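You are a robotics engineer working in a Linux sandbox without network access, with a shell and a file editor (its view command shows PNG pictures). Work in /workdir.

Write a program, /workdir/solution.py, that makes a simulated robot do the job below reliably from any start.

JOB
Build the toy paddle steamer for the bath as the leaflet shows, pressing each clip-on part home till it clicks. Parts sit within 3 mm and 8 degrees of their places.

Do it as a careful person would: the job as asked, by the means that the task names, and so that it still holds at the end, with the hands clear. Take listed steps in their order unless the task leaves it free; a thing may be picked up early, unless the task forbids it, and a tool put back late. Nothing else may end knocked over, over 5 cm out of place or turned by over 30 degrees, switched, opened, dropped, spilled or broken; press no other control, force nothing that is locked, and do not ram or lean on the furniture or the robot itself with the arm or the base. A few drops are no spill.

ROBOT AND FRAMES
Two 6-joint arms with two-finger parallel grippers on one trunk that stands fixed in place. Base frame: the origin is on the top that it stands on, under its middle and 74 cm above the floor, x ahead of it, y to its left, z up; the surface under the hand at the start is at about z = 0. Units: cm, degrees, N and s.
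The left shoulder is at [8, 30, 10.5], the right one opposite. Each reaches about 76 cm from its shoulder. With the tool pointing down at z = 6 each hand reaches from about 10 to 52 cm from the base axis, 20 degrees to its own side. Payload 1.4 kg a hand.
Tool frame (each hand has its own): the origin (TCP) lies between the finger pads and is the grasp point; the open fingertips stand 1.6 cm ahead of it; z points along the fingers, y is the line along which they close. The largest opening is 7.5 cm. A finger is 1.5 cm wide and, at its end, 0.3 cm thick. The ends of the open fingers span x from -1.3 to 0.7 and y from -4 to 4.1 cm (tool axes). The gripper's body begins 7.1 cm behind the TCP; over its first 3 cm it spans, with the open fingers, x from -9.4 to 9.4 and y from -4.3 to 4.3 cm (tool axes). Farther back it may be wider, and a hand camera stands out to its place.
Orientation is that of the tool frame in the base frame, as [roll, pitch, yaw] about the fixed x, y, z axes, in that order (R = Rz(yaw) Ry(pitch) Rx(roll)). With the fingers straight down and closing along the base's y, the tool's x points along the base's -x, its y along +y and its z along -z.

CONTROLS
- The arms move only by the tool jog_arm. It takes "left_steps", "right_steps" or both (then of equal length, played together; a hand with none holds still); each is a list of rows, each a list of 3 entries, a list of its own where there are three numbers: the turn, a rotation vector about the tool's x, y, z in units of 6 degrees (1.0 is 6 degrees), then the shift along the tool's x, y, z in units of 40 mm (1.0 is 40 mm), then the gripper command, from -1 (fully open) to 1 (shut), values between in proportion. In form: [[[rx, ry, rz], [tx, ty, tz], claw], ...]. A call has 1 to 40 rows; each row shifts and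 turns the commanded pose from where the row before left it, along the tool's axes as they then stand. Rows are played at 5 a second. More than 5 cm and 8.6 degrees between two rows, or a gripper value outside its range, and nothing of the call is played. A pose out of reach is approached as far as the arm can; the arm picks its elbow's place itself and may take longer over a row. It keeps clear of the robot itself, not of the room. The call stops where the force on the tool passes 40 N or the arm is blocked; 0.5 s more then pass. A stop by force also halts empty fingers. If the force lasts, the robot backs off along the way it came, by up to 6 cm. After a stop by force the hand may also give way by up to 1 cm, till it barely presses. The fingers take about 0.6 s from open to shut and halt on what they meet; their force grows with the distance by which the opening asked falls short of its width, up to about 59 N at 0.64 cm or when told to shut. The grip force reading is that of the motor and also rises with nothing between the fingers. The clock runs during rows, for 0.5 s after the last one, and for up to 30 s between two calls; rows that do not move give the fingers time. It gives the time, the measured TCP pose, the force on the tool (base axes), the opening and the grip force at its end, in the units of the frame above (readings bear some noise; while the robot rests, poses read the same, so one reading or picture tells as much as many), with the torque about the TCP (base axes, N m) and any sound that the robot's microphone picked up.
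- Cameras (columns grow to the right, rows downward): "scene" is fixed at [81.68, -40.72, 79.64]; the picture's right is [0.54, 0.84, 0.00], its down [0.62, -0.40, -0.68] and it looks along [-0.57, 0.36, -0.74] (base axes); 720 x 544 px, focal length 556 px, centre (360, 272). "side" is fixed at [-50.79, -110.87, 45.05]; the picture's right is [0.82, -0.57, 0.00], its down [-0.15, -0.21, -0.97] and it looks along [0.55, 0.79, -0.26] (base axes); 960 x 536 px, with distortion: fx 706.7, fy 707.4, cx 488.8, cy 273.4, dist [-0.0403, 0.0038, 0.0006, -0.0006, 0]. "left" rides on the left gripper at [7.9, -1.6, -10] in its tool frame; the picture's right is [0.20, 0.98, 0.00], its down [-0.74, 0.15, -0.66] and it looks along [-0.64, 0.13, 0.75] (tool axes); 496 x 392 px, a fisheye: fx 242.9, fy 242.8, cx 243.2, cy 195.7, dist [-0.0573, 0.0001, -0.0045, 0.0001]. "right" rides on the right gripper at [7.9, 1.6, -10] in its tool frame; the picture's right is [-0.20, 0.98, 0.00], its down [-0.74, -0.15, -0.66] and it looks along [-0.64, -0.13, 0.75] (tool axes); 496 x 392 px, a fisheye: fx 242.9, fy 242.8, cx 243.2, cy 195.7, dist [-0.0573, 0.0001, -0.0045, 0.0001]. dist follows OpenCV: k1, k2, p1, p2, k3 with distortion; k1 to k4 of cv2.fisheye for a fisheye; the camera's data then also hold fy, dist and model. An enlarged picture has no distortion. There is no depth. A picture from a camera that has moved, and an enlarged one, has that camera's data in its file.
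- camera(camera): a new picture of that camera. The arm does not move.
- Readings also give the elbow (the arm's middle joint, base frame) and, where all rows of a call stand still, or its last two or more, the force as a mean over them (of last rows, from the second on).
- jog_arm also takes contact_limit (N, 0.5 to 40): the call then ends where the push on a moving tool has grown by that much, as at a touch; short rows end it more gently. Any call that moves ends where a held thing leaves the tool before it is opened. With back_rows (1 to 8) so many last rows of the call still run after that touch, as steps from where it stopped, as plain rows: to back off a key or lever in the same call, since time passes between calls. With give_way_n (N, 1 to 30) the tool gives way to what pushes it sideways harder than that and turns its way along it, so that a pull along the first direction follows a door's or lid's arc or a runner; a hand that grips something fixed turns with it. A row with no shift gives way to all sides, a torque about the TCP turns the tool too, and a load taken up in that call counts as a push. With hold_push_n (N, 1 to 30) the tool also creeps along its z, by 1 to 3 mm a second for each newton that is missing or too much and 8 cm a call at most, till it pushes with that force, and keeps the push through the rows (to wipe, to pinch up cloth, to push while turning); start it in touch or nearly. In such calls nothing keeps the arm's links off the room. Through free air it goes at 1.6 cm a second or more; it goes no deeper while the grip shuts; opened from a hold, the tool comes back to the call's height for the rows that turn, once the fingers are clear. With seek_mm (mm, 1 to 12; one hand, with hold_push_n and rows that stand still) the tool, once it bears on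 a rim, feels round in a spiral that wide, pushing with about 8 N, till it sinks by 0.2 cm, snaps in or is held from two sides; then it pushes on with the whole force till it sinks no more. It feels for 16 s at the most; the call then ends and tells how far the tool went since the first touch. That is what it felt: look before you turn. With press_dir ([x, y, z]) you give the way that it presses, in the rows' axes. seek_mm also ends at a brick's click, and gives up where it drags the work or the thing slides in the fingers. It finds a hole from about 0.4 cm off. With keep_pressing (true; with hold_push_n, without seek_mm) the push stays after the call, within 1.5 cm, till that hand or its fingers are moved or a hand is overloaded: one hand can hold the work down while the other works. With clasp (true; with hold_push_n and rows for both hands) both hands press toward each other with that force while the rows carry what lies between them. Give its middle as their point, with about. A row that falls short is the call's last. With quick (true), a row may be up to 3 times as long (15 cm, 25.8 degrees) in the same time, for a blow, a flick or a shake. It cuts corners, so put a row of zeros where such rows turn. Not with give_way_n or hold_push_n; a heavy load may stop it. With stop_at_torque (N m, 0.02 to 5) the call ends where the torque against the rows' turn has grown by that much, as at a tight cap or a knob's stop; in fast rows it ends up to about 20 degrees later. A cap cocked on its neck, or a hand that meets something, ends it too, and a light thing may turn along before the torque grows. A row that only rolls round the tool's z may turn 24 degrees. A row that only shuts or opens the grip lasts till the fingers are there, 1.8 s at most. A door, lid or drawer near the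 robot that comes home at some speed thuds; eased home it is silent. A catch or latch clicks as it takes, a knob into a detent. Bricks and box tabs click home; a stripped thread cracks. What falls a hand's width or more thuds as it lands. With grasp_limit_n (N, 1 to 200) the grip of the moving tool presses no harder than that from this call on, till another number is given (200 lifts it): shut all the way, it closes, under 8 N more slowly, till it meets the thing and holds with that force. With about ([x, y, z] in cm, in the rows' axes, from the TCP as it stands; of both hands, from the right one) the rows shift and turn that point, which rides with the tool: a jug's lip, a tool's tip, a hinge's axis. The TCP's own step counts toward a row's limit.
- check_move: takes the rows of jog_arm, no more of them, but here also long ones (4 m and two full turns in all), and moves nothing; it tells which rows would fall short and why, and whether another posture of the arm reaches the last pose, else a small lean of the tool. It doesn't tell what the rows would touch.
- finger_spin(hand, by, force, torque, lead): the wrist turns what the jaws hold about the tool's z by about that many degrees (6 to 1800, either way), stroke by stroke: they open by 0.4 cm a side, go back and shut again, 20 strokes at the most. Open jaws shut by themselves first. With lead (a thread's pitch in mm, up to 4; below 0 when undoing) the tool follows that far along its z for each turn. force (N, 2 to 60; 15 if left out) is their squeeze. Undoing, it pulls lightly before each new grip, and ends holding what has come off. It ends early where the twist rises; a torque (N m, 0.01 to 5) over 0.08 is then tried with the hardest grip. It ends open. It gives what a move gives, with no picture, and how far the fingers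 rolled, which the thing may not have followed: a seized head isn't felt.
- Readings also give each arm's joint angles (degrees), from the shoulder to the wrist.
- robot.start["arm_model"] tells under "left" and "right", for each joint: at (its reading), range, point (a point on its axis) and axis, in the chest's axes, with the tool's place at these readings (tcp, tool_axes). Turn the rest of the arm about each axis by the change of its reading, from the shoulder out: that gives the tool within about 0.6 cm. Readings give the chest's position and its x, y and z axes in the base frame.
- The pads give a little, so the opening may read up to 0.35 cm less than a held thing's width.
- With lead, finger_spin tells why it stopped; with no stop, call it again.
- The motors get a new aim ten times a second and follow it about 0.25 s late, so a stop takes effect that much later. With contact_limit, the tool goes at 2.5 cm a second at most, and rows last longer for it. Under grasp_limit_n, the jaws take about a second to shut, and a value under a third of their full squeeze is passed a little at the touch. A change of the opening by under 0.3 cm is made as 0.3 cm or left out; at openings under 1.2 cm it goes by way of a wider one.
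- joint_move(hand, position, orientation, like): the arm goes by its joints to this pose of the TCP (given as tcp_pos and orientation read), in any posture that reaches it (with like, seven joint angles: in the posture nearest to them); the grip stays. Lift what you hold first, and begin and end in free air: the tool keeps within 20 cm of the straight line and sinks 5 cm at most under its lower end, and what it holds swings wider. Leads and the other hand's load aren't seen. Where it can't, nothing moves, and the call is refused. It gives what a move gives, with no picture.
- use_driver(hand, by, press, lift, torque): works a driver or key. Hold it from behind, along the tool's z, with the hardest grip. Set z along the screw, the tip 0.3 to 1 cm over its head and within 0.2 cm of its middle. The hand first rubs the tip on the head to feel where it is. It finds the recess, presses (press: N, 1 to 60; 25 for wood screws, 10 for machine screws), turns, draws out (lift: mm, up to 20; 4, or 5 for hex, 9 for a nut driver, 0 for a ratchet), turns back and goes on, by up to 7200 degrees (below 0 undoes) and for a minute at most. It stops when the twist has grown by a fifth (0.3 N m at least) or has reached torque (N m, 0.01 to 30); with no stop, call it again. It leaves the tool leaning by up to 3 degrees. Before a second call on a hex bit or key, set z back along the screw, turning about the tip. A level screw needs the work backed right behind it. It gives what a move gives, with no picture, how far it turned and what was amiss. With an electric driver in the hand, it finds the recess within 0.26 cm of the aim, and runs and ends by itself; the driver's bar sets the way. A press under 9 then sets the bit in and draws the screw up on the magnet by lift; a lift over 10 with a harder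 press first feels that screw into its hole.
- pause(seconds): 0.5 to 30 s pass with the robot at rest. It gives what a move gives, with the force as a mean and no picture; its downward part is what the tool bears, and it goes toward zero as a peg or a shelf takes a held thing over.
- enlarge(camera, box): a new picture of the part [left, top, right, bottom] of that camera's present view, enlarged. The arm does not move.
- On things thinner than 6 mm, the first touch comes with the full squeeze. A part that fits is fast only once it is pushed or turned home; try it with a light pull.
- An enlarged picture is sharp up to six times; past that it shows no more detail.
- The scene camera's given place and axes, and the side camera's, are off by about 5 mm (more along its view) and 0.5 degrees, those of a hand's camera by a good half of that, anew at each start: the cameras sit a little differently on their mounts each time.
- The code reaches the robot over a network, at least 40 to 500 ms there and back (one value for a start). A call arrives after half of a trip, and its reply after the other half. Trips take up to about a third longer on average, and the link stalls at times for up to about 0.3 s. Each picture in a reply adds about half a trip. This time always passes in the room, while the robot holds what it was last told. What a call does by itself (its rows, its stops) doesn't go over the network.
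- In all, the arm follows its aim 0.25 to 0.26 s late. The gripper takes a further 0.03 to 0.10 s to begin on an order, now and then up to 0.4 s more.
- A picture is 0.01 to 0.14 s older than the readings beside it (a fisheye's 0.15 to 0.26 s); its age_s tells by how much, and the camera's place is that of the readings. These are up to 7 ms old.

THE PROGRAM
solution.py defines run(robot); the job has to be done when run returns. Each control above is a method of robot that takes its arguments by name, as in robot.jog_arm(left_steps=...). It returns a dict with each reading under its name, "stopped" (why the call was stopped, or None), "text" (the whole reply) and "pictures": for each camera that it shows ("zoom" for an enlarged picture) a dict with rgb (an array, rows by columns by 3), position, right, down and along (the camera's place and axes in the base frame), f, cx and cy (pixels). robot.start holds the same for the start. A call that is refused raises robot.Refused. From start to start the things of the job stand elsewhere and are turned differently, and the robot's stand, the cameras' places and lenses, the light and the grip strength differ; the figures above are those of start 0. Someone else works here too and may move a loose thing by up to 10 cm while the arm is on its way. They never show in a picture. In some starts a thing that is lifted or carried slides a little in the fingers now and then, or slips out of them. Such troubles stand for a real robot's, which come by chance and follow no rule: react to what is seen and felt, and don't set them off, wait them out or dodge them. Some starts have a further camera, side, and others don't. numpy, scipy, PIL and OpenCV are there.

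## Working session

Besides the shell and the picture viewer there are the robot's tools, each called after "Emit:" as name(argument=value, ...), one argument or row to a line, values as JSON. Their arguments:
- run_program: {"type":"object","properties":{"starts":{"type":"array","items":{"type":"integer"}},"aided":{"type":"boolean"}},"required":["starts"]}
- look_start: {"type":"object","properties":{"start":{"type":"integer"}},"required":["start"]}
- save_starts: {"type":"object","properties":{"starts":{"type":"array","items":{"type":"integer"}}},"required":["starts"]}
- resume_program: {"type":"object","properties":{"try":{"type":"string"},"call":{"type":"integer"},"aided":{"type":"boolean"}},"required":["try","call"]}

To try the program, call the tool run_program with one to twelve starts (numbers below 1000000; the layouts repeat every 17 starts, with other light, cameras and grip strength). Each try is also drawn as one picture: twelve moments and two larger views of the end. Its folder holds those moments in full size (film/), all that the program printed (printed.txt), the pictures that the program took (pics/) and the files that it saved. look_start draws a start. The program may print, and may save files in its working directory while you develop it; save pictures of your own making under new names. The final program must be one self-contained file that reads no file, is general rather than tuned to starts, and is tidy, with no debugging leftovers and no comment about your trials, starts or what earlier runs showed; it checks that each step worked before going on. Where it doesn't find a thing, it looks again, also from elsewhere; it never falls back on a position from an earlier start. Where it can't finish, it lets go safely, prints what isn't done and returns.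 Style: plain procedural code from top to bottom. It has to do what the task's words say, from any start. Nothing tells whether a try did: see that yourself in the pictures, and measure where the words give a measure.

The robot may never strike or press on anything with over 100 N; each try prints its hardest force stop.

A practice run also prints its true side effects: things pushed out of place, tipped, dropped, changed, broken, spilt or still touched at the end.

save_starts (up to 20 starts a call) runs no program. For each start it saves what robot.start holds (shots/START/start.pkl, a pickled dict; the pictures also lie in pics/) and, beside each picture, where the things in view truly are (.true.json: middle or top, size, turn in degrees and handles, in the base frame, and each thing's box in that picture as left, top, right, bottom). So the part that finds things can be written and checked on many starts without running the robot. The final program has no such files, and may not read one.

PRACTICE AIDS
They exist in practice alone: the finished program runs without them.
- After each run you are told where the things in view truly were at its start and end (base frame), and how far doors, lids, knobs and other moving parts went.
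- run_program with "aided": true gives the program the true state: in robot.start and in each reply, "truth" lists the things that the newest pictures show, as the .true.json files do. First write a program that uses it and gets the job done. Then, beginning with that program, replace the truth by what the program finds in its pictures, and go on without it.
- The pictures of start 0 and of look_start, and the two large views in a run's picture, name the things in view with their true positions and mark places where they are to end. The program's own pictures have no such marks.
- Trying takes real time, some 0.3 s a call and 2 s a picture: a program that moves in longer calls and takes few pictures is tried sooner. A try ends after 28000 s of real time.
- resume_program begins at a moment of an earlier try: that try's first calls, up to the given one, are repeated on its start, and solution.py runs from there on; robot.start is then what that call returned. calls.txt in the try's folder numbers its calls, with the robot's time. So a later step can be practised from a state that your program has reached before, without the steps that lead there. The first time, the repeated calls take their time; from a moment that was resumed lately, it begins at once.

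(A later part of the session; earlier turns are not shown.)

View /workdir/v/a.jpg

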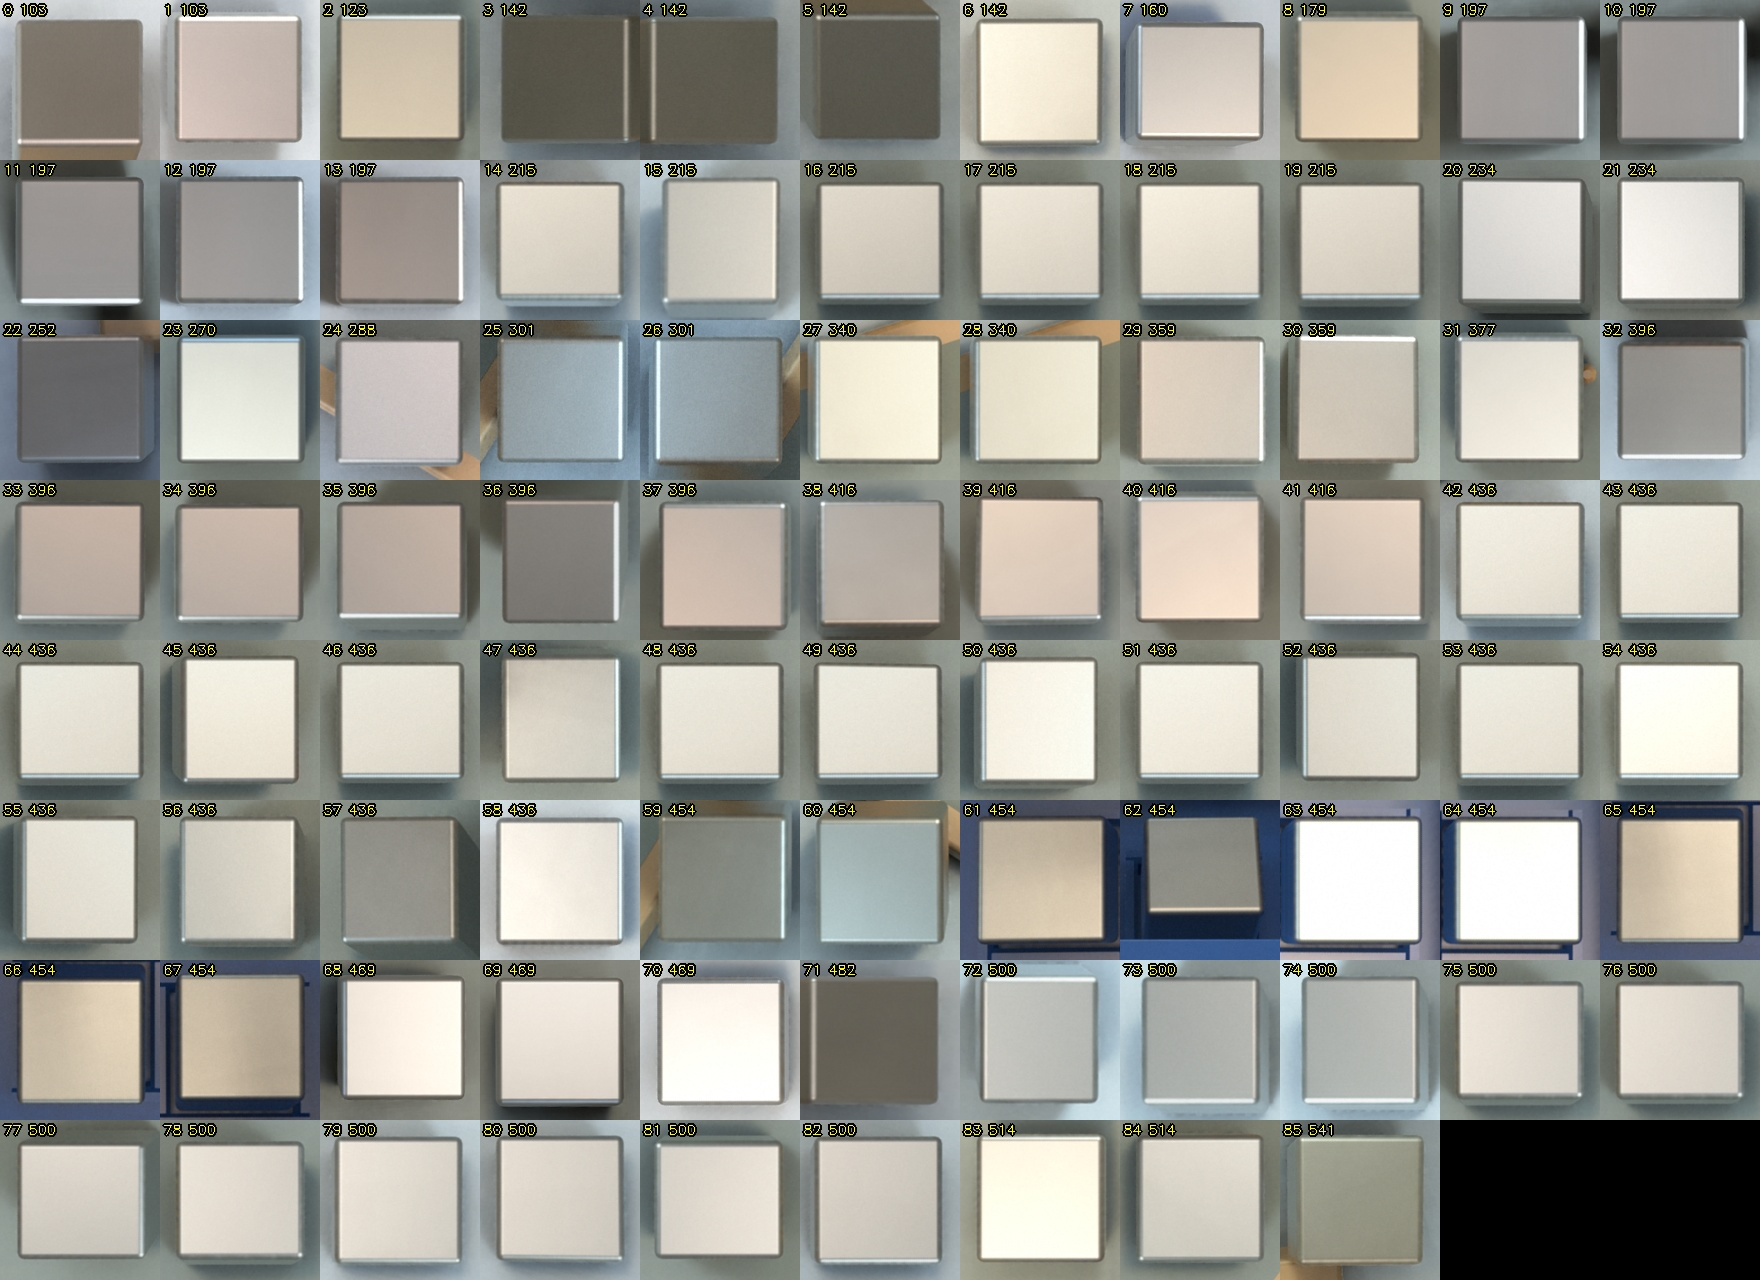

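```bash
cd /workdir; wc -l p/*.py; ls runs | tail -15
```

```text
   100 p/00_head.py
   108 p/10_mesh.py
   161 p/20_shapes.py
    29 p/25_parts.py
   191 p/30_fit.py
   200 p/35_search.py
   168 p/40_arm.py
   206 p/45_room.py
   188 p/50_look.py
   340 p/55_survey.py
   242 p/60_grasp.py
   135 p/63_close.py
   248 p/65_hold.py
   239 p/70_seat.py
    55 p/75_drag.py
   176 p/80_job.py
    81 p/85_dev.py
    26 p/90_run.py
  2893 total
034_start270
034_start288
034_start301
035_start340
035_start359
035_start377
035_start396
035_start416
035_start436
035_start454
035_start469
035_start482
035_start500
035_start514
035_start541
```

```bash
cd /workdir; cat p/63_close.py
```

```text
# ---------------------------------------------------------------- seeing parts from close by

def black_end_found(view, result, prior, others):
    """A funnel's outline is nearly the same either way round: this is the fit whose colours match."""
    shape = SHAPES["funnel"]
    T = result["T"] @ pose(rx(180), 2 * shape["middle"])
    if colour_match(view, shape, T, others)[0] < colour_match(view, shape, result["T"], others)[0] + 0.1:
        return result
    note("FUNNEL FLIPPED")  #DEV
    return fit(view, [(shape, HERE)], T, prior, 0.15, others, count=500)


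def refit(view, kind, T, prior, reach, others, turn=180):
    """The fit of a part that is expected at T, or nothing; if need be, further afield and turned by up to turn."""
    shape, point = SHAPES[kind], middle_of(kind, T)
    start = shift(*slide(view, [(shape, T)], others, reach)) @ T
    results = [fit(view, [(shape, HERE)], S, prior, r, others, mean=T) for S, r in ((T, 0.5 * reach), (start, 0.2))]
    result = max(results, key=lambda r: r["support"])
    if result["support"] < 0.6:
        looks = (T @ twins(kind))[:, :3, :3].reshape(-1, 9)
        found = search(view, kind, point, 1 + 1.5 * reach,
                       lambda R: (R.reshape(-1, 9) @ looks.T).max(1) > 0.99 + 2 * np.cos(np.radians(turn)), others, 0.7)
        if found["score"] > GOOD and alike(kind, found["T"], T, 9, turn + 1):
            hidden = max(shown(view, kind, result["T"], others) - shown(view, kind, found["T"], others), 0)
            lead = 0.05 if alike(kind, found["T"], T, 9, 35) or result["support"] < 0.45 else 0.12 + 0.6 * hidden
            result = found if found["support"] > result["support"] + lead else result
    if result["points"] > 30:
        result = fit(view, [(shape, HERE)], result["T"], prior * 0.5, 0.06, others, count=500, rounds=2)
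        result["T"] = nearest_twin(kind, result["T"], T)
    if kind == "funnel":
        result = black_end_found(view, result, prior, others)
    note("refit", kind, "support %.2f n %d" % (result["support"], result["points"]),  #DEV
         np.degrees(difference(result["T"], T, shape["middle"])[:3]), difference(result["T"], T, shape["middle"])[3:])  #DEV
    show("refit_" + kind, view, [(shape, result["T"])], others)  #DEV
    return result if result["support"] > 0.45 and result["points"] > 30 else None


def lose(part, T):
    """Forgets the pose of a part that isn't where it was thought to be, at T."""
    note("LOST", part["kind"])  #DEV
    part.update(T=None, seated=False, fast=False, last=middle_of(part["kind"], T), failed=0)


def look_at(world, arm, part, reach):
    """Renews the pose of a loose part from where the hand is, or forgets it. Tells whether it was seen."""
    kind, others = part["kind"], jaws(arm) + bodies(world, part)
    view = hand_view(arm, middle_of(kind, part["T"]), SHAPES[kind]["radius"] + 2 * reach + 0.5)
    keep("at_" + kind, view, others, kind=kind, expected=part["T"], tool=tool(arm), reach=reach, boat=world["boat"])  #DEV
    free = refit(view, kind, part["T"], spread(5, (reach, reach, 0.3)), reach, others)
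    if free:
        resting = rested(world, view, kind, free, others) or free
        deeper = middle_of(kind, free["T"]) - middle_of(kind, resting["T"])
        trust = 1 if resting["support"] > free["support"] + 0.02 else 0.7 * np.exp(-(norm(deeper) / 0.7) ** 4)
        part["T"] = lifted(world, view, kind, shift(*deeper * (1 - trust)) @ resting["T"])
    elif shown(view, kind, part["T"], others) > 0.4:
        lose(part, part["T"])
    return bool(free)


def look_round(world, arm, point, without):
    """Takes the hand's bearings, and renews the poses of the loose parts next to the point that are in plain view."""
    view = hand_view(arm, point, 40)
    locate(world, arm, view, landmarks_of(world), point)
    for part in loose_parts(world):
        near = norm(apply(part["T"], skin(part["kind"])[:200]) - point).min() < SHAPES[without["kind"]]["radius"] + 3
        others = jaws(arm) + bodies(world, part)
        if part is not without and near and shown(view, part["kind"], part["T"], others) > 0.75:
            look_at(world, arm, part, 0.8)


def look_in_hand(world, arm):
    """Renews the pose of the held part in the hand. Tells whether it was seen there.

    Unless the part has slid, its distance from the camera is a blend of what is seen and of how it was taken.
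    """
    part, T = arm["held"], tool(arm)
    kind, axes = part["kind"], np.kron(np.eye(2), T[:3, :3])
    expected = T @ part["grip"]
    view = hand_view(arm, middle_of(kind, expected), SHAPES[kind]["radius"] + 1.5)
    others = jaws(arm)[:3] + bodies(world)
    keep("hand_" + kind, view, others, kind=kind, expected=expected, tool=T, gap=arm["gap"], bite=part["bite"], hand=arm["hand"])  #DEV
    prior = axes @ spread((0.2, 3, 0.2), (0.1, 0.04, 0.1)) @ axes.T
    result = arm["gap"] > 0.2 and refit(view, kind, expected, prior, 0.4, others, 35 if kind == "ballast" else 100)
    if result:
        off = apply(T, part["taken"]) - middle_of(kind, result["T"])
        sight = unit(middle_of(kind, expected) - view["T"][:3, 3])
        trust = np.exp(-(norm(np.cross(off, sight)) / 0.25) ** 4 - (off @ sight / 0.5) ** 4)
        back = sight * (off @ sight) * trust * (0.65 if kind in ("ballast", "motor") else 0.4)
        part["grip"] = inv(T) @ shift(*back) @ result["T"]
    return bool(result)


def settled(world, arm, view, part):
    """The pose that a seated part has within its play."""
    kind = part["kind"]
    prior = spread((1.5, 1.5, 0.1) if kind == "mast" else (0.3, 0.3, 1), (0.07, 0.07, 0.03))
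    result = fit(view, [(SHAPES[kind], HERE)], part["T"], prior, 0.15, jaws(arm) + bodies(world, part), np.zeros(3),
                 count=600, rounds=2)
    note("   settled", kind, "%.2f n %d" % (result["support"], result["points"]), np.degrees(difference(result["T"], part["T"], np.zeros(3))[:3]), difference(result["T"], part["T"], np.zeros(3))[3:])  #DEV
    return result["T"] if result["support"] > 0.45 else part["T"]


def look_at_boat(world, arm, base, point, radius, loaded=False):
    """Gives the move by which a seated part, the base, is seen off its nominal pose; nothing if the boat isn't seen.

    The hand takes its bearings from the picture, unless it is loaded and bends; then the bend is part of the move.
    """
    view, move = hand_view(arm, point, radius), HERE
    marks = landmarks_of(world) if radius > 12 else boat_marks(world)
    if loaded or not locate(world, arm, view, marks, point):
        for reach in (0.5, 0.1):
            result = fit(view, marks, move, spread(1, 0.4), reach, hiding(world, arm, marks), point, HERE, 600, 2)
            move = result["T"] if result["support"] > 0.3 else move
        note("   boat support %.2f" % result["support"], np.degrees(difference(move, HERE, point)[:3]), difference(move, HERE, point)[3:])  #DEV
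        show("loaded", view, [(s, move @ T) for s, T in marks], hiding(world, arm, marks))  #DEV
        if move is HERE:
            return None
        view["T"] = inv(move) @ view["T"]
    return move @ settled(world, arm, view, base) @ inv(base["T"])


def right_side_up(world, part):
    """The ballast is nearly a cube: a look square onto its upper face tells which way its short side lies."""
    shape, top = SHAPES["ballast"], part["T"][:3, np.abs(part["T"][2, :3]).argmax()]
    arm = view_from_above(world, middle_of("ballast", part["T"]), 2, facing=top * np.sign(top[2]))
    if look_at(world, arm, part, 0.8):
        view, others = hand_view(arm, middle_of("ballast", part["T"]), 3), jaws(arm) + bodies(world, part)
        turned = [part["T"] @ pose(R, shape["middle"] - R @ shape["middle"]) for R in (rx(0), rx(90), ry(90))]
        results = [fit(view, [(shape, HERE)], T, spread((0.7, 0.7, 5), 0.5), 0.3, others, count=500, rounds=4)
                   for T in turned]
        note("   ballast sides", [(round(float(r["support"]), 2), round(float(r["T"][2, 2]), 2)) for r in results], unit(view["T"][:3, 3] - part["T"][:3, 3]))  #DEV
        part["T"] = turned[np.argmax([result["support"] for result in results])]
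        look_at(world, arm, part, 0.3)
```

```bash
cd /workdir; cat p/00_head.py p/25_parts.py p/50_look.py p/80_job.py p/90_run.py
```

```text
"""Builds the toy paddle steamer with two arms, guided by models of its parts that are fitted to camera pictures.

Lengths are in cm and angles in degrees. A pose is a 4x4 matrix. The boat's frame has x toward the bow and z up.
"""
import os
import time
from functools import cache

for _name in ("OPENBLAS_NUM_THREADS", "OMP_NUM_THREADS"):
    os.environ.setdefault(_name, "1")

import cv2
import numpy as np
from scipy.spatial import ConvexHull, KDTree
from scipy.spatial.transform import Rotation

cv2.setNumThreads(1)


# ---------------------------------------------------------------- poses

def rx(a):
    c, s = np.cos(np.radians(a)), np.sin(np.radians(a))
    return np.array([[1, 0, 0], [0, c, -s], [0, s, c]])


def ry(a):
    c, s = np.cos(np.radians(a)), np.sin(np.radians(a))
    return np.array([[c, 0, s], [0, 1, 0], [-s, 0, c]])


def rz(a):
    c, s = np.cos(np.radians(a)), np.sin(np.radians(a))
    return np.array([[c, -s, 0], [s, c, 0], [0, 0, 1]])


def pose(R=None, p=(0, 0, 0)):
    T = np.eye(4)
    if R is not None:
        T[:3, :3] = R
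    T[:3, 3] = p
    return T


def shift(x, y, z):
    return pose(None, (x, y, z))


def inv(T):
    return pose(T[:3, :3].T, -T[:3, :3].T @ T[:3, 3])


def apply(T, points):
    return np.asarray(points, float) @ T[:3, :3].T + T[:3, 3]


def rot(vector):
    return Rotation.from_rotvec(vector).as_matrix()


def rotvec(R):
    return Rotation.from_matrix(R).as_rotvec()


def angle(R):
    return np.degrees(np.arccos(np.clip((np.trace(R[:3, :3]) - 1) / 2, -1, 1)))


def norm(v):
    return np.linalg.norm(v, axis=-1)


def unit(v):
    return np.asarray(v, float) / np.maximum(norm(v), 1e-12)[..., None]


def turn_between(a, b):
    """The smallest rotation that takes direction a to direction b."""
    axis = np.cross(a, b)
    if norm(axis) < 1e-9:
        return np.eye(3) if np.dot(a, b) > 0 else rot(np.pi * unit(np.cross(a, [0.6, 0.7, 0.4])))
    return rot(unit(axis) * np.arctan2(norm(axis), np.dot(a, b)))


def nudge(T, d, pivot):
    """T turned by the rotation vector d[:3] about the point pivot, and shifted by d[3:]."""
    R = rot(d[:3])
    return pose(R, pivot - R @ pivot + d[3:]) @ T


def difference(T, T0, local):
    """The turn and the shift of the body's point local that lead from T0 to T."""
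    return np.r_[rotvec(T[:3, :3] @ T0[:3, :3].T), apply(T, local) - apply(T0, local)]


def close_by(T, T0, cm, degrees):
    """Tells whether two poses lie this near to each other, seen from above."""
    return norm((T - T0)[:2, 3]) < cm and angle(inv(T0) @ T) < degrees


SHAPES = {name: mesh(solids) for name, solids in dict(
    hull=hull_shape(), deck=deck_shape(), motor=motor_shape(), ballast=ballast_shape(), shaft=shaft_shape(),
    mast=mast_shape(), lantern=lantern_shape(), barrel=barrel_shape(), knob=knob_shape(), cabin=cabin_shape(),
    guard=guard_shape(), wheelhouse=wheelhouse_shape(), funnel=funnel_shape(), ring=ring_shape(), roof=roof_shape(),
    basket=basket_shape(), flag=flag_shape(), board=board_shape()).items()}
FINGERS = {1: mesh(finger_shape()), -1: mesh(mirrored(*finger_shape())[3:])}
PALM = mesh([box(-9.6, 2.0, -4.4, 4.4, -9, -5.9, "hand")])
ROUND = ("mast", "lantern", "barrel", "funnel", "ring", "roof", "basket")
HERE = np.eye(4)
UP = np.array([0, 0, 1.0])
BOARD_TOP = 0.9

# The leaflet's steps in their order: the part, what takes it, its seat in the boat's frame,
# and how far above the seat it comes free.
LEAFLET = [dict(zip(("kind", "onto", "seat", "entry"), step)) for step in (
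    ("motor", "hull", (-6.9, 0, 0.5), 0.62), ("ballast", "hull", (3.5, 0, 0.5), 0.62),
    ("shaft", "hull", (-0.5, 0, 3.05), 1.1),
    ("deck", "hull", (0, 0, 3.96), 1.92),
    ("mast", "hull", (9.5, 0, 4.36), 1.19), ("lantern", "hull", (-10.9, 0, 4.36), 1.19),
    ("barrel", "deck", (6.98, 0, 4.36), 0.5), ("knob", "motor", (-6.9, 0, 4.6), 1.2),
    ("cabin", "deck", (0.4, 0, 4.36), 1.16),
    ("guard", "deck", (-0.5, 5.5, 4.36), 0.69), ("guard", "deck", (-0.5, -5.5, 4.36), 0.69),
    ("wheelhouse", "cabin", (3.5, 0, 7.34), 0.7),
    ("funnel", "cabin", (0.1, 0, 7.34), 1.02), ("funnel", "cabin", (-2.9, 0, 7.34), 1.02),
    ("ring", "guard", (-0.5, 5.5, 6.44), 0.9), ("ring", "guard", (-0.5, -5.5, 6.44), 0.9),
    ("roof", "wheelhouse", (3.5, 0, 9.72), 0.61),
    ("basket", "mast", (9.5, 0, 9.86), 3.69), ("flag", "mast", (9.5, 0, 12.35), 1.2))]


# ---------------------------------------------------------------- looking, and learning where the hands truly are

PICTURE_AGE = 0.3


def jaws(arm):
    """The shapes and poses of the two fingers, the palm and what the hand holds."""
    T = tool(arm)
    held = [(SHAPES[arm["held"]["kind"]], T @ arm["held"]["grip"])] if arm["held"] else []
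    return [(finger, T @ shift(0, side * arm["gap"] / 2, 0)) for side, finger in FINGERS.items()] + [(PALM, T)] + held


def bodies(world, without=None):
    """The shapes and poses of the parts whose places are known."""
    return [(SHAPES[part["kind"]], part["T"]) for part in world["parts"]
            if part["T"] is not None and part is not without]


def hiding(world, arm, landmarks):
    """All that may hide the landmarks."""
    return jaws(arm) + [body for body in bodies(world) if not any(body[1] is T for _, T in landmarks)]


def camera(arm):
    return tool(arm) @ mount(arm)


def hand_view(arm, point, radius):
    """An enlarged picture of the hand's camera that shows radius cm round the point."""
    lens, X = arm["lens"], apply(inv(camera(arm)), point)
    size, off = np.array(lens["rgb"].shape[1::-1]), np.arctan2(norm(X[:2]), X[2])
    half = np.clip(lens["f"] * np.arctan(radius / norm(X)), 41, size.min() / 2 - 10)
    middle = [lens["cx"], lens["cy"]] + lens["f"] * off * (1 + lens["dist"][0] * off ** 2) * unit(X[:2])
    middle = np.clip(middle, half + 1, size - half - 1)
    time.sleep(PICTURE_AGE * arm.pop("moved", False))
    reply = arm["robot"].enlarge(camera=arm["hand"], box=[int(v) for v in np.r_[middle - half, middle + half]])
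    DEV["rgb"] = reply["pictures"]["zoom"]["rgb"]  #DEV
    return make_view(reply["pictures"]["zoom"], camera(arm))


def find_mount(arm):
    """Fits the open fingers to the picture. Gives the fit's support, and how far the camera is off its given place."""
    view, T = hand_view(arm, apply(tool(arm), [-1, 0, -1]), 8), tool(arm)
    pieces, palm = [(finger, inv(T) @ M) for finger, M in jaws(arm)[:2]], jaws(arm)[2:]
    starts = [shift(*deeper * unit(T[:3, 3] - view["T"][:3, 3])) @ T for deeper in np.linspace(-1.6, 1.6, 9)]
    starts += [shift(*slide(view, [(finger, S @ M) for finger, M in pieces], palm, 0.9)) @ S for S in starts]
    best = max((fit(view, pieces, S, spread(0.001, 0.4), 0.15, palm, np.zeros(3), T, rounds=4) for S in starts),
               key=lambda result: result["support"])
    note("mount", arm["hand"], best["support"], (inv(T) @ best["T"])[:3, 3])  #DEV
    show("mount", view, [(f, best["T"] @ M) for f, M in pieces])  #DEV
    return best["support"], -(inv(T) @ best["T"])[:3, 3]


def camera_shift(arm, errors, reference, local):
    """How the camera that these errors give lies off a reference pose, and how that changes with each error."""
    def off(e):
        return difference(frames_of(arm, errors=e)[6] @ mount(arm, e), reference, local)

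    here = off(errors)
    return here, np.array([off(errors + 1e-5 * step) - here for step in np.eye(24)]).T / 1e-5


def locate(world, arm, view, landmarks, point, starts=(HERE,)):
    """Corrects the arm's errors and the view's pose by fitting landmarks near the point. Tells whether they fitted."""
    before, local = arm["errors"], apply(inv(view["T"]), point)
    floor = np.linalg.inv(spread(0.04, 0.015))
    H = camera_shift(arm, before, view["T"], local)[1]
    expected = H @ arm["doubt"] @ H.T + floor
    prior, reach = np.linalg.inv(expected), min(2 * np.sqrt(np.trace(expected[3:, 3:])), 1.2)
    others, result = hiding(world, arm, landmarks), dict(support=-1)
    keep("locate", view, others, marks=[([k for k in SHAPES if SHAPES[k] is s][0], T) for s, T in landmarks], point=point, prior=prior, reach=reach) if DEV.get("keep_locate") else 0  #DEV
    for wide in (reach, 0.5 * reach, 2 * reach):
        for start in starts if result["support"] < 0.68 else ():
            T = fit(view, landmarks, start, prior, wide, others, point, HERE, 400, 2 + (wide > 0.4))["T"]
            result = max(result, fit(view, landmarks, T, prior, 0.1, others, point, HERE, 700, 1),
                         key=lambda r: r["support"])
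    d = difference(result["T"], HERE, point)
    note("locate", arm["hand"], "reach %.2f support %.2f n %d" % (reach, result["support"], result["points"]),  #DEV
         np.degrees(d[:3]), d[3:], "chi %.1f" % (d @ prior @ d))  #DEV
    show("locate", view, [(s, result["T"] @ T) for s, T in landmarks], others)  #DEV
    if result["support"] < 0.48 or result["points"] < 60 or d @ prior @ d > (80 if arm["located"] else 40):
        return False
    view["T"] = inv(result["T"]) @ view["T"]
    for _ in range(3):
        off, H = camera_shift(arm, arm["errors"], view["T"], local)
        expected = H @ arm["doubt"] @ H.T + floor
        gain = arm["doubt"] @ H.T @ np.linalg.inv(expected)
        arm["errors"] = before + gain @ (H @ (arm["errors"] - before) - off)
    learnt = expected - np.linalg.inv(np.linalg.inv(expected) + result["data"])
    arm["doubt"] = arm["doubt"] - gain @ learnt @ gain.T
    return True


def at_height(view, uv, z):
    """The points at this height that the pixels show."""
    ray = rays(view, uv) @ view["T"][:3, :3].T
    return view["T"][:3, 3] + ray * (z - view["T"][2, 3]) / np.minimum(ray[..., 2:], -1e-3)


def gaze(arm, point, distance, lean, sway=0, roll=0, aside=0):
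    """The posture at which the camera looks at the point from this far, or by some degrees past the fingers."""
    outward = np.degrees(np.arctan2(*(point - arm["shoulder"][:3, 3])[1::-1]))
    R = rz(outward) @ ry(90 - lean) @ rz(sway) @ rx(roll) @ TOOL[:3, :3]
    return posture(arm, pose(R, point - R @ apply(mount(arm), rx(aside) @ [0, 0, distance])))


def all_pixels(view):
    return np.moveaxis(np.indices(view["size"][::-1])[::-1], 0, -1)


def shown(view, kind, T, others):
    """The share of a part that is in the picture and not hidden by the others."""
    X = apply(inv(view["T"]) @ T, skin(kind)[:100])
    return (in_picture(view, pixels(view, X)) & (cast(view, others, pixels(view, X))[0] > X[:, 2])).mean()


def spot_hull(arm):
    """Looks for the hull from where the hand is. Gives the view and the hull's pose in it, if it is found."""
    view = hand_view(arm, apply(camera(arm), [0, 0, 30]), 40)
    X = at_height(view, all_pixels(view), 3)
    blue = likeness(view["image"], "blue") * (np.abs(X[..., :2] - (40, 0)) < (22, 45)).all(-1)
    point = X[np.unravel_index(cv2.GaussianBlur(blue, (0, 0), 20).argmax(), blue.shape)]
    view = hand_view(arm, point, 22)
    result = search(view, "hull", point, 9, lambda R: R[:, 2, 2] > 0.94, jaws(arm), depth=4)
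    note("hull", result["score"], result["support"])  #DEV
    show("hull", view, [(SHAPES["hull"], result["T"])], jaws(arm))  #DEV
    found = result["support"] > 0.62 and shown(view, "hull", result["T"], jaws(arm)) > 0.75
    return view, result["T"] if found else None


def boat_marks(world, without=None):
    """The boat as far as it is built, but for the paddle shaft, which may have turned."""
    return [(SHAPES[part["kind"]], part["T"]) for part in world["parts"]
            if part["seated"] and part is not without and part["kind"] != "shaft"]


def landmarks_of(world):
    """The board and the boat."""
    return boat_marks(world) + [(SHAPES["board"], world["boat"])]


def first_bearings(world, arm):
    """Takes the hand's bearings from the hull, wherever that is seen. Tells whether it was.

    What the left hand sees settles where the boat is taken to be.
    """
    view, T = spot_hull(arm)
    if T is None:
        return False
    if arm["hand"] == "left":
        world["boat"] = pose(turn_between(T[:3, 2], UP) @ T[:3, :3], np.r_[T[:2, 3], BOARD_TOP])
        world["parts"] = [dict(kind="hull", T=world["boat"].copy(), seated=True)]
        world["ground"] = fixed_heights(world)
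    eye, thought, seen = view["T"][:3, 3], world["boat"][:3, 3], T[:3, 3]
    swung = nudge(HERE, np.r_[rotvec(turn_between(unit(thought - eye), unit(seen - eye))), 0, 0, 0], eye)
    starts = T @ inv(world["boat"]), swung, shift(*seen - apply(swung, thought)) @ swung, shift(*seen - thought)
    return locate(world, arm, view, landmarks_of(world), thought, starts)


def more_bearings(world, arm):
    """Learns the arm's errors by looking at the boat in several postures. Tells whether they agree."""
    middle, good, bad = apply(world["boat"], [0, 0, 2]), 0, 0
    for looks in ((33, 14, 0, 0), (30, 16, 20, 60), (30, 18, -20, -60), (32, 24, 0, 0),
                  (32, 14, -20, 25), (32, 14, 20, -25)):
        q = gaze(arm, middle, *looks)
        if good < 4 and bad < good + 2 and travel(world, arm, q):
            fitted = locate(world, arm, hand_view(arm, middle, 18), landmarks_of(world), middle)
            good, bad = good + fitted, bad + (not fitted)
    note("errors", np.degrees(arm["errors"][:9]), arm["errors"][9:12], np.degrees(arm["errors"][18:21]), arm["errors"][21:])  #DEV
    return good > max(bad, 1)


def calibrate(world, arm):
    """Learns where the arm's camera sits, where the boat is, and the arm's errors. Tells whether that worked."""
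    mounts = [(0.4, np.zeros(3))]
    postures = [own_side(arm, [-base, -20, 5, pitch, 0, roll]) for base, pitch, roll in
                ((35, 65, 0), (50, 65, 0), (22, 70, 0), (35, 75, 35), (45, 55, -30), (60, 75, 0), (10, 75, 0))]
    for q in postures:
        if max(support for support, _ in mounts) < 0.6:
            jog(arm, [q], WIDEST)
            mounts.append(find_mount(arm))
    for q in postures:
        if not arm["located"]:
            arm.update(errors=np.r_[np.zeros(21), max(mounts, key=lambda found: found[0])[1]],
                       doubt=np.diag(DOUBT ** 2))
            jog(arm, [q], WIDEST)
            arm["located"] = first_bearings(world, arm) and more_bearings(world, arm)
    return arm["located"]
# ---------------------------------------------------------------- the job

def last_step(part):
    return [step for step in LEAFLET if step["kind"] == part["kind"]][-1]


def put_aside(world, part):
    """Moves a loose part to a free spot. Tells whether there was a way to try."""
    move = plan_move(world, part, last_step(part), True)
    if move:
        carry(world, move)
    return bool(move)


def lies_under(world, part, steps):
    """Tells whether a loose part lies where the part of one of these steps has to go, or beneath it."""
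    points = apply(part["T"], skin(part["kind"])[:6000])[:, :2]
    return any(KDTree(apply(seat_of(world, step), skin(step["kind"])[:6000])[:, :2]).query(points)[0].min() < 0.4
               for step in steps)


def save_from_the_boat(world, step):
    """Moves the later parts aside that the growing boat would cover, or make hard to take."""
    for part in loose_parts(world):
        if part["T"] is not None and part["kind"] != step["kind"] and part["moves"] < 3:
            x, y, _ = apply(inv(world["boat"]), middle_of(part["kind"], part["T"]))
            later = take_price(world, part, room(world, part, last_step(part))) if abs(x) < 18 and y > -12 else 0
            if (later > 3 and later > take_price(world, part, room(world, part)) + 1.2
                    or lies_under(world, part, LEAFLET[:LEAFLET.index(last_step(part))])):
                put_aside(world, part)


def clear_the_way(world, part, step, price):
    """Moves a loose part aside that keeps this one from being put on for less than the price. Tells if it did."""
    ends = middle_of(part["kind"], part["T"]), seat_of(world, step)[:3, 3]
    near = [(norm(ends - middle_of(p["kind"], p["T"])).min() - SHAPES[p["kind"]]["radius"], p)
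            for p in loose_parts(world) if p is not part and p["moves"] < 3]
    near = [p for distance, p in sorted(near, key=lambda pair: pair[0])[:5] if distance < 13]
    for gone in [[p] for p in near] + [near]:
        rest = dict(world, parts=[p for p in world["parts"] if not any(p is other for other in gone)])
        freed = plan_move(rest, part, step)
        if freed and freed["price"] < price and any(put_aside(world, other) for other in gone):
            return True
    return False


def find_again(world, part):
    """Looks for a part whose place isn't known: round its last place first, then everywhere."""
    kind, last = part["kind"], part["last"]
    note("FIND", kind, last)  #DEV
    part["last"] = None
    for choice in range(3 if last is not None else 0):
        if part["T"] is None:
            point = np.r_[last[:2], min(last[2], room(world)["layers"][cells(CORNER, CELLS, last)][0] + 1)]
            arm = view_from_above(world, point, 6, choice)
            for place in [point] + sightings(world, arm, kind, point):
                score, _, T = identify(world, arm, [kind], place, 1.5, True)
                if score > SURE:
                    part["T"] = T
                    return
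                if score > FAINT:
                    world["leads"].append((score, kind, middle_of(kind, T)))
            follow_leads(world)
    if last is None:
        sort_out(world, part)
    for lookouts in (LOOKOUTS, MORE_LOOKOUTS):
        for arm in world["arms"].values():
            if part["T"] is None:
                survey(world, arm, lookouts, True)
                follow_leads(world)


def inspect(world, part, choice):
    """Finds the poses of a part and its neighbours anew, from a clear view."""
    kind, before = part["kind"], part["T"]
    point = middle_of(kind, before)
    arm = view_from_above(world, point, SHAPES[kind]["radius"], choice)
    look_round(world, arm, point, part)
    part["T"] = None
    score, _, T = identify(world, arm, [kind], point, 1.2, True)
    part["T"] = T if score > GOOD else before
    look_at(world, arm, part, 0.5)


def candidates(world, step):
    """The loose parts that may serve for a step. Lost parts are looked for first."""
    for part in missing(world):
        if part["T"] is None and (part["last"] is not None or part["kind"] == step["kind"] and part["searches"] < 2):
            part["searches"] += part["last"] is None
            find_again(world, part)
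    for part in loose_parts(world):
        if part["kind"] == step["kind"] == "ballast":
            right_side_up(world, part)
    blocking = [part for part in loose_parts(world) if lies_under(world, part, [step])]
    for part in blocking:
        if part["kind"] != step["kind"] and part["T"] is not None:
            put_aside(world, part)
    return ([part for part in blocking if part["kind"] == step["kind"] and part["T"] is not None]
            or [part for part in loose_parts(world) if part["kind"] == step["kind"]])


def look_over(world):
    """Tells whether the parts that only stand loose in or on the boat, and can be seen, are still in their places."""
    note("STEP", 19, "look_over")  #DEV
    seated = [part for part in world["parts"] if part["seated"]]
    kinds = ("barrel", "ring") if any(part["kind"] == "deck" for part in seated) else ("motor", "ballast", "shaft")
    for part in seated:
        if part["kind"] in kinds:
            arm = view_from_above(world, middle_of(part["kind"], part["T"]), SHAPES[part["kind"]]["radius"])
            part["seated"] = is_on(world, arm, part, part["T"])
    return all(part["seated"] for part in seated)


def do_step(world, step):
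    """Gets a part of the step's kind onto its seat, and home if it clips on. Gives that part, or nothing."""
    looks, seatings = 0, 0
    for _ in range(16):
        parts = candidates(world, step)
        moves = [plan_move(world, part, step) for part in parts]
        move = min(filter(None, moves), key=lambda move: move["price"], default=None)
        price = move["price"] if move else np.inf
        if price > 11 and any(clear_the_way(world, part, step, min(price - 3, 30)) for part in parts):
            continue
        if move:
            part = move["part"]
            carry(world, move)
            if part["seated"] and step["kind"] in CLIPS and not part["fast"]:
                press_home(world, part)
                seatings += 1
                part["seated"] &= part["fast"] or seatings > 1
            if part["seated"]:
                return part
            if step["kind"] == "deck" and move["last"] and not look_over(world):
                return None
        elif looks == 6:
            return None
        else:
            note("NO PLAN", step["kind"])  #DEV
            if parts and not (looks % 2 and drag(world, parts[looks // 2 % len(parts)])):
                inspect(world, parts[looks // 2 % len(parts)], looks // 2)
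            looks += 1
    return None


def due(world):
    """The leaflet's steps whose seats are still empty."""
    return [step for step in LEAFLET if not any(
        part["seated"] and part["kind"] == step["kind"] and norm((part["T"] - seat_of(world, step))[:2, 3]) < 1
        for part in world["parts"])]


def build(world):
    """Does the steps that are due in the leaflet's order, and stops at one that fails."""
    for step in due(world):
        k = LEAFLET.index(step)  #DEV
        if RESUME and not RESUME[1] <= k < RESUME[2]: continue  #DEV
        save(world, "w%02d%s.pkl" % (k, "b" * os.path.exists("w%02d.pkl" % k)))  #DEV
        note("STEP", k, step["kind"], "rss", rss())  #DEV
        if step["kind"] in ("motor", "cabin", "guard"):
            save_from_the_boat(world, step)
        DEV["limit"] = DEV["call"] + 600 if "call" in DEV else 1e9  #DEV
        done = do_step(world, step)
        DEV["limit"] = 1e9  #DEV
        note("RESULT", step["kind"], bool(done), "fast", done and done["fast"], world["snap"])  #DEV
        if not done:
            return


def empty_hands(world):
    """Lifts the hands clear, and sets down what they hold."""
    for arm in world["arms"].values():
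        rise_by(arm, 4)
        if arm["held"]:
            put_back(world, arm["move"])


def run(robot):
    world = {}
    DEV["world"] = world; world["arms"] = {"left": dict(reply=robot.start)}  #DEV
    if RESUME: world = restore(robot, RESUME[0])  #DEV
    if RESUME: globals()["set_up"] = lambda *a: True  #DEV
    if not set_up(robot, world):
        print("Not done: the boat was not found, so nothing is built.")
        return
    for _ in range(3):
        try:
            if due(world):
                build(world)
                look_over(world)
        except (robot.Refused, ValueError) as trouble:
            print("Interrupted:", trouble)
            import traceback; note(traceback.format_exc())  #DEV
            empty_hands(world)
        if RESUME: break  #DEV
    save(world, "w19.pkl"); portrait(world)  #DEV
    for arm in world["arms"].values():
        travel(world, arm, own_side(arm, PARK))
    for step in due(world):
        print(f"Not done: the {step['kind']} is not on the {step['onto']}.")
    for part in world["parts"]:
        if part["seated"] and part["kind"] in CLIPS and not part["fast"]:
            print(f"Not sure: the {part['kind']} is in its place, but did not click.")
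```

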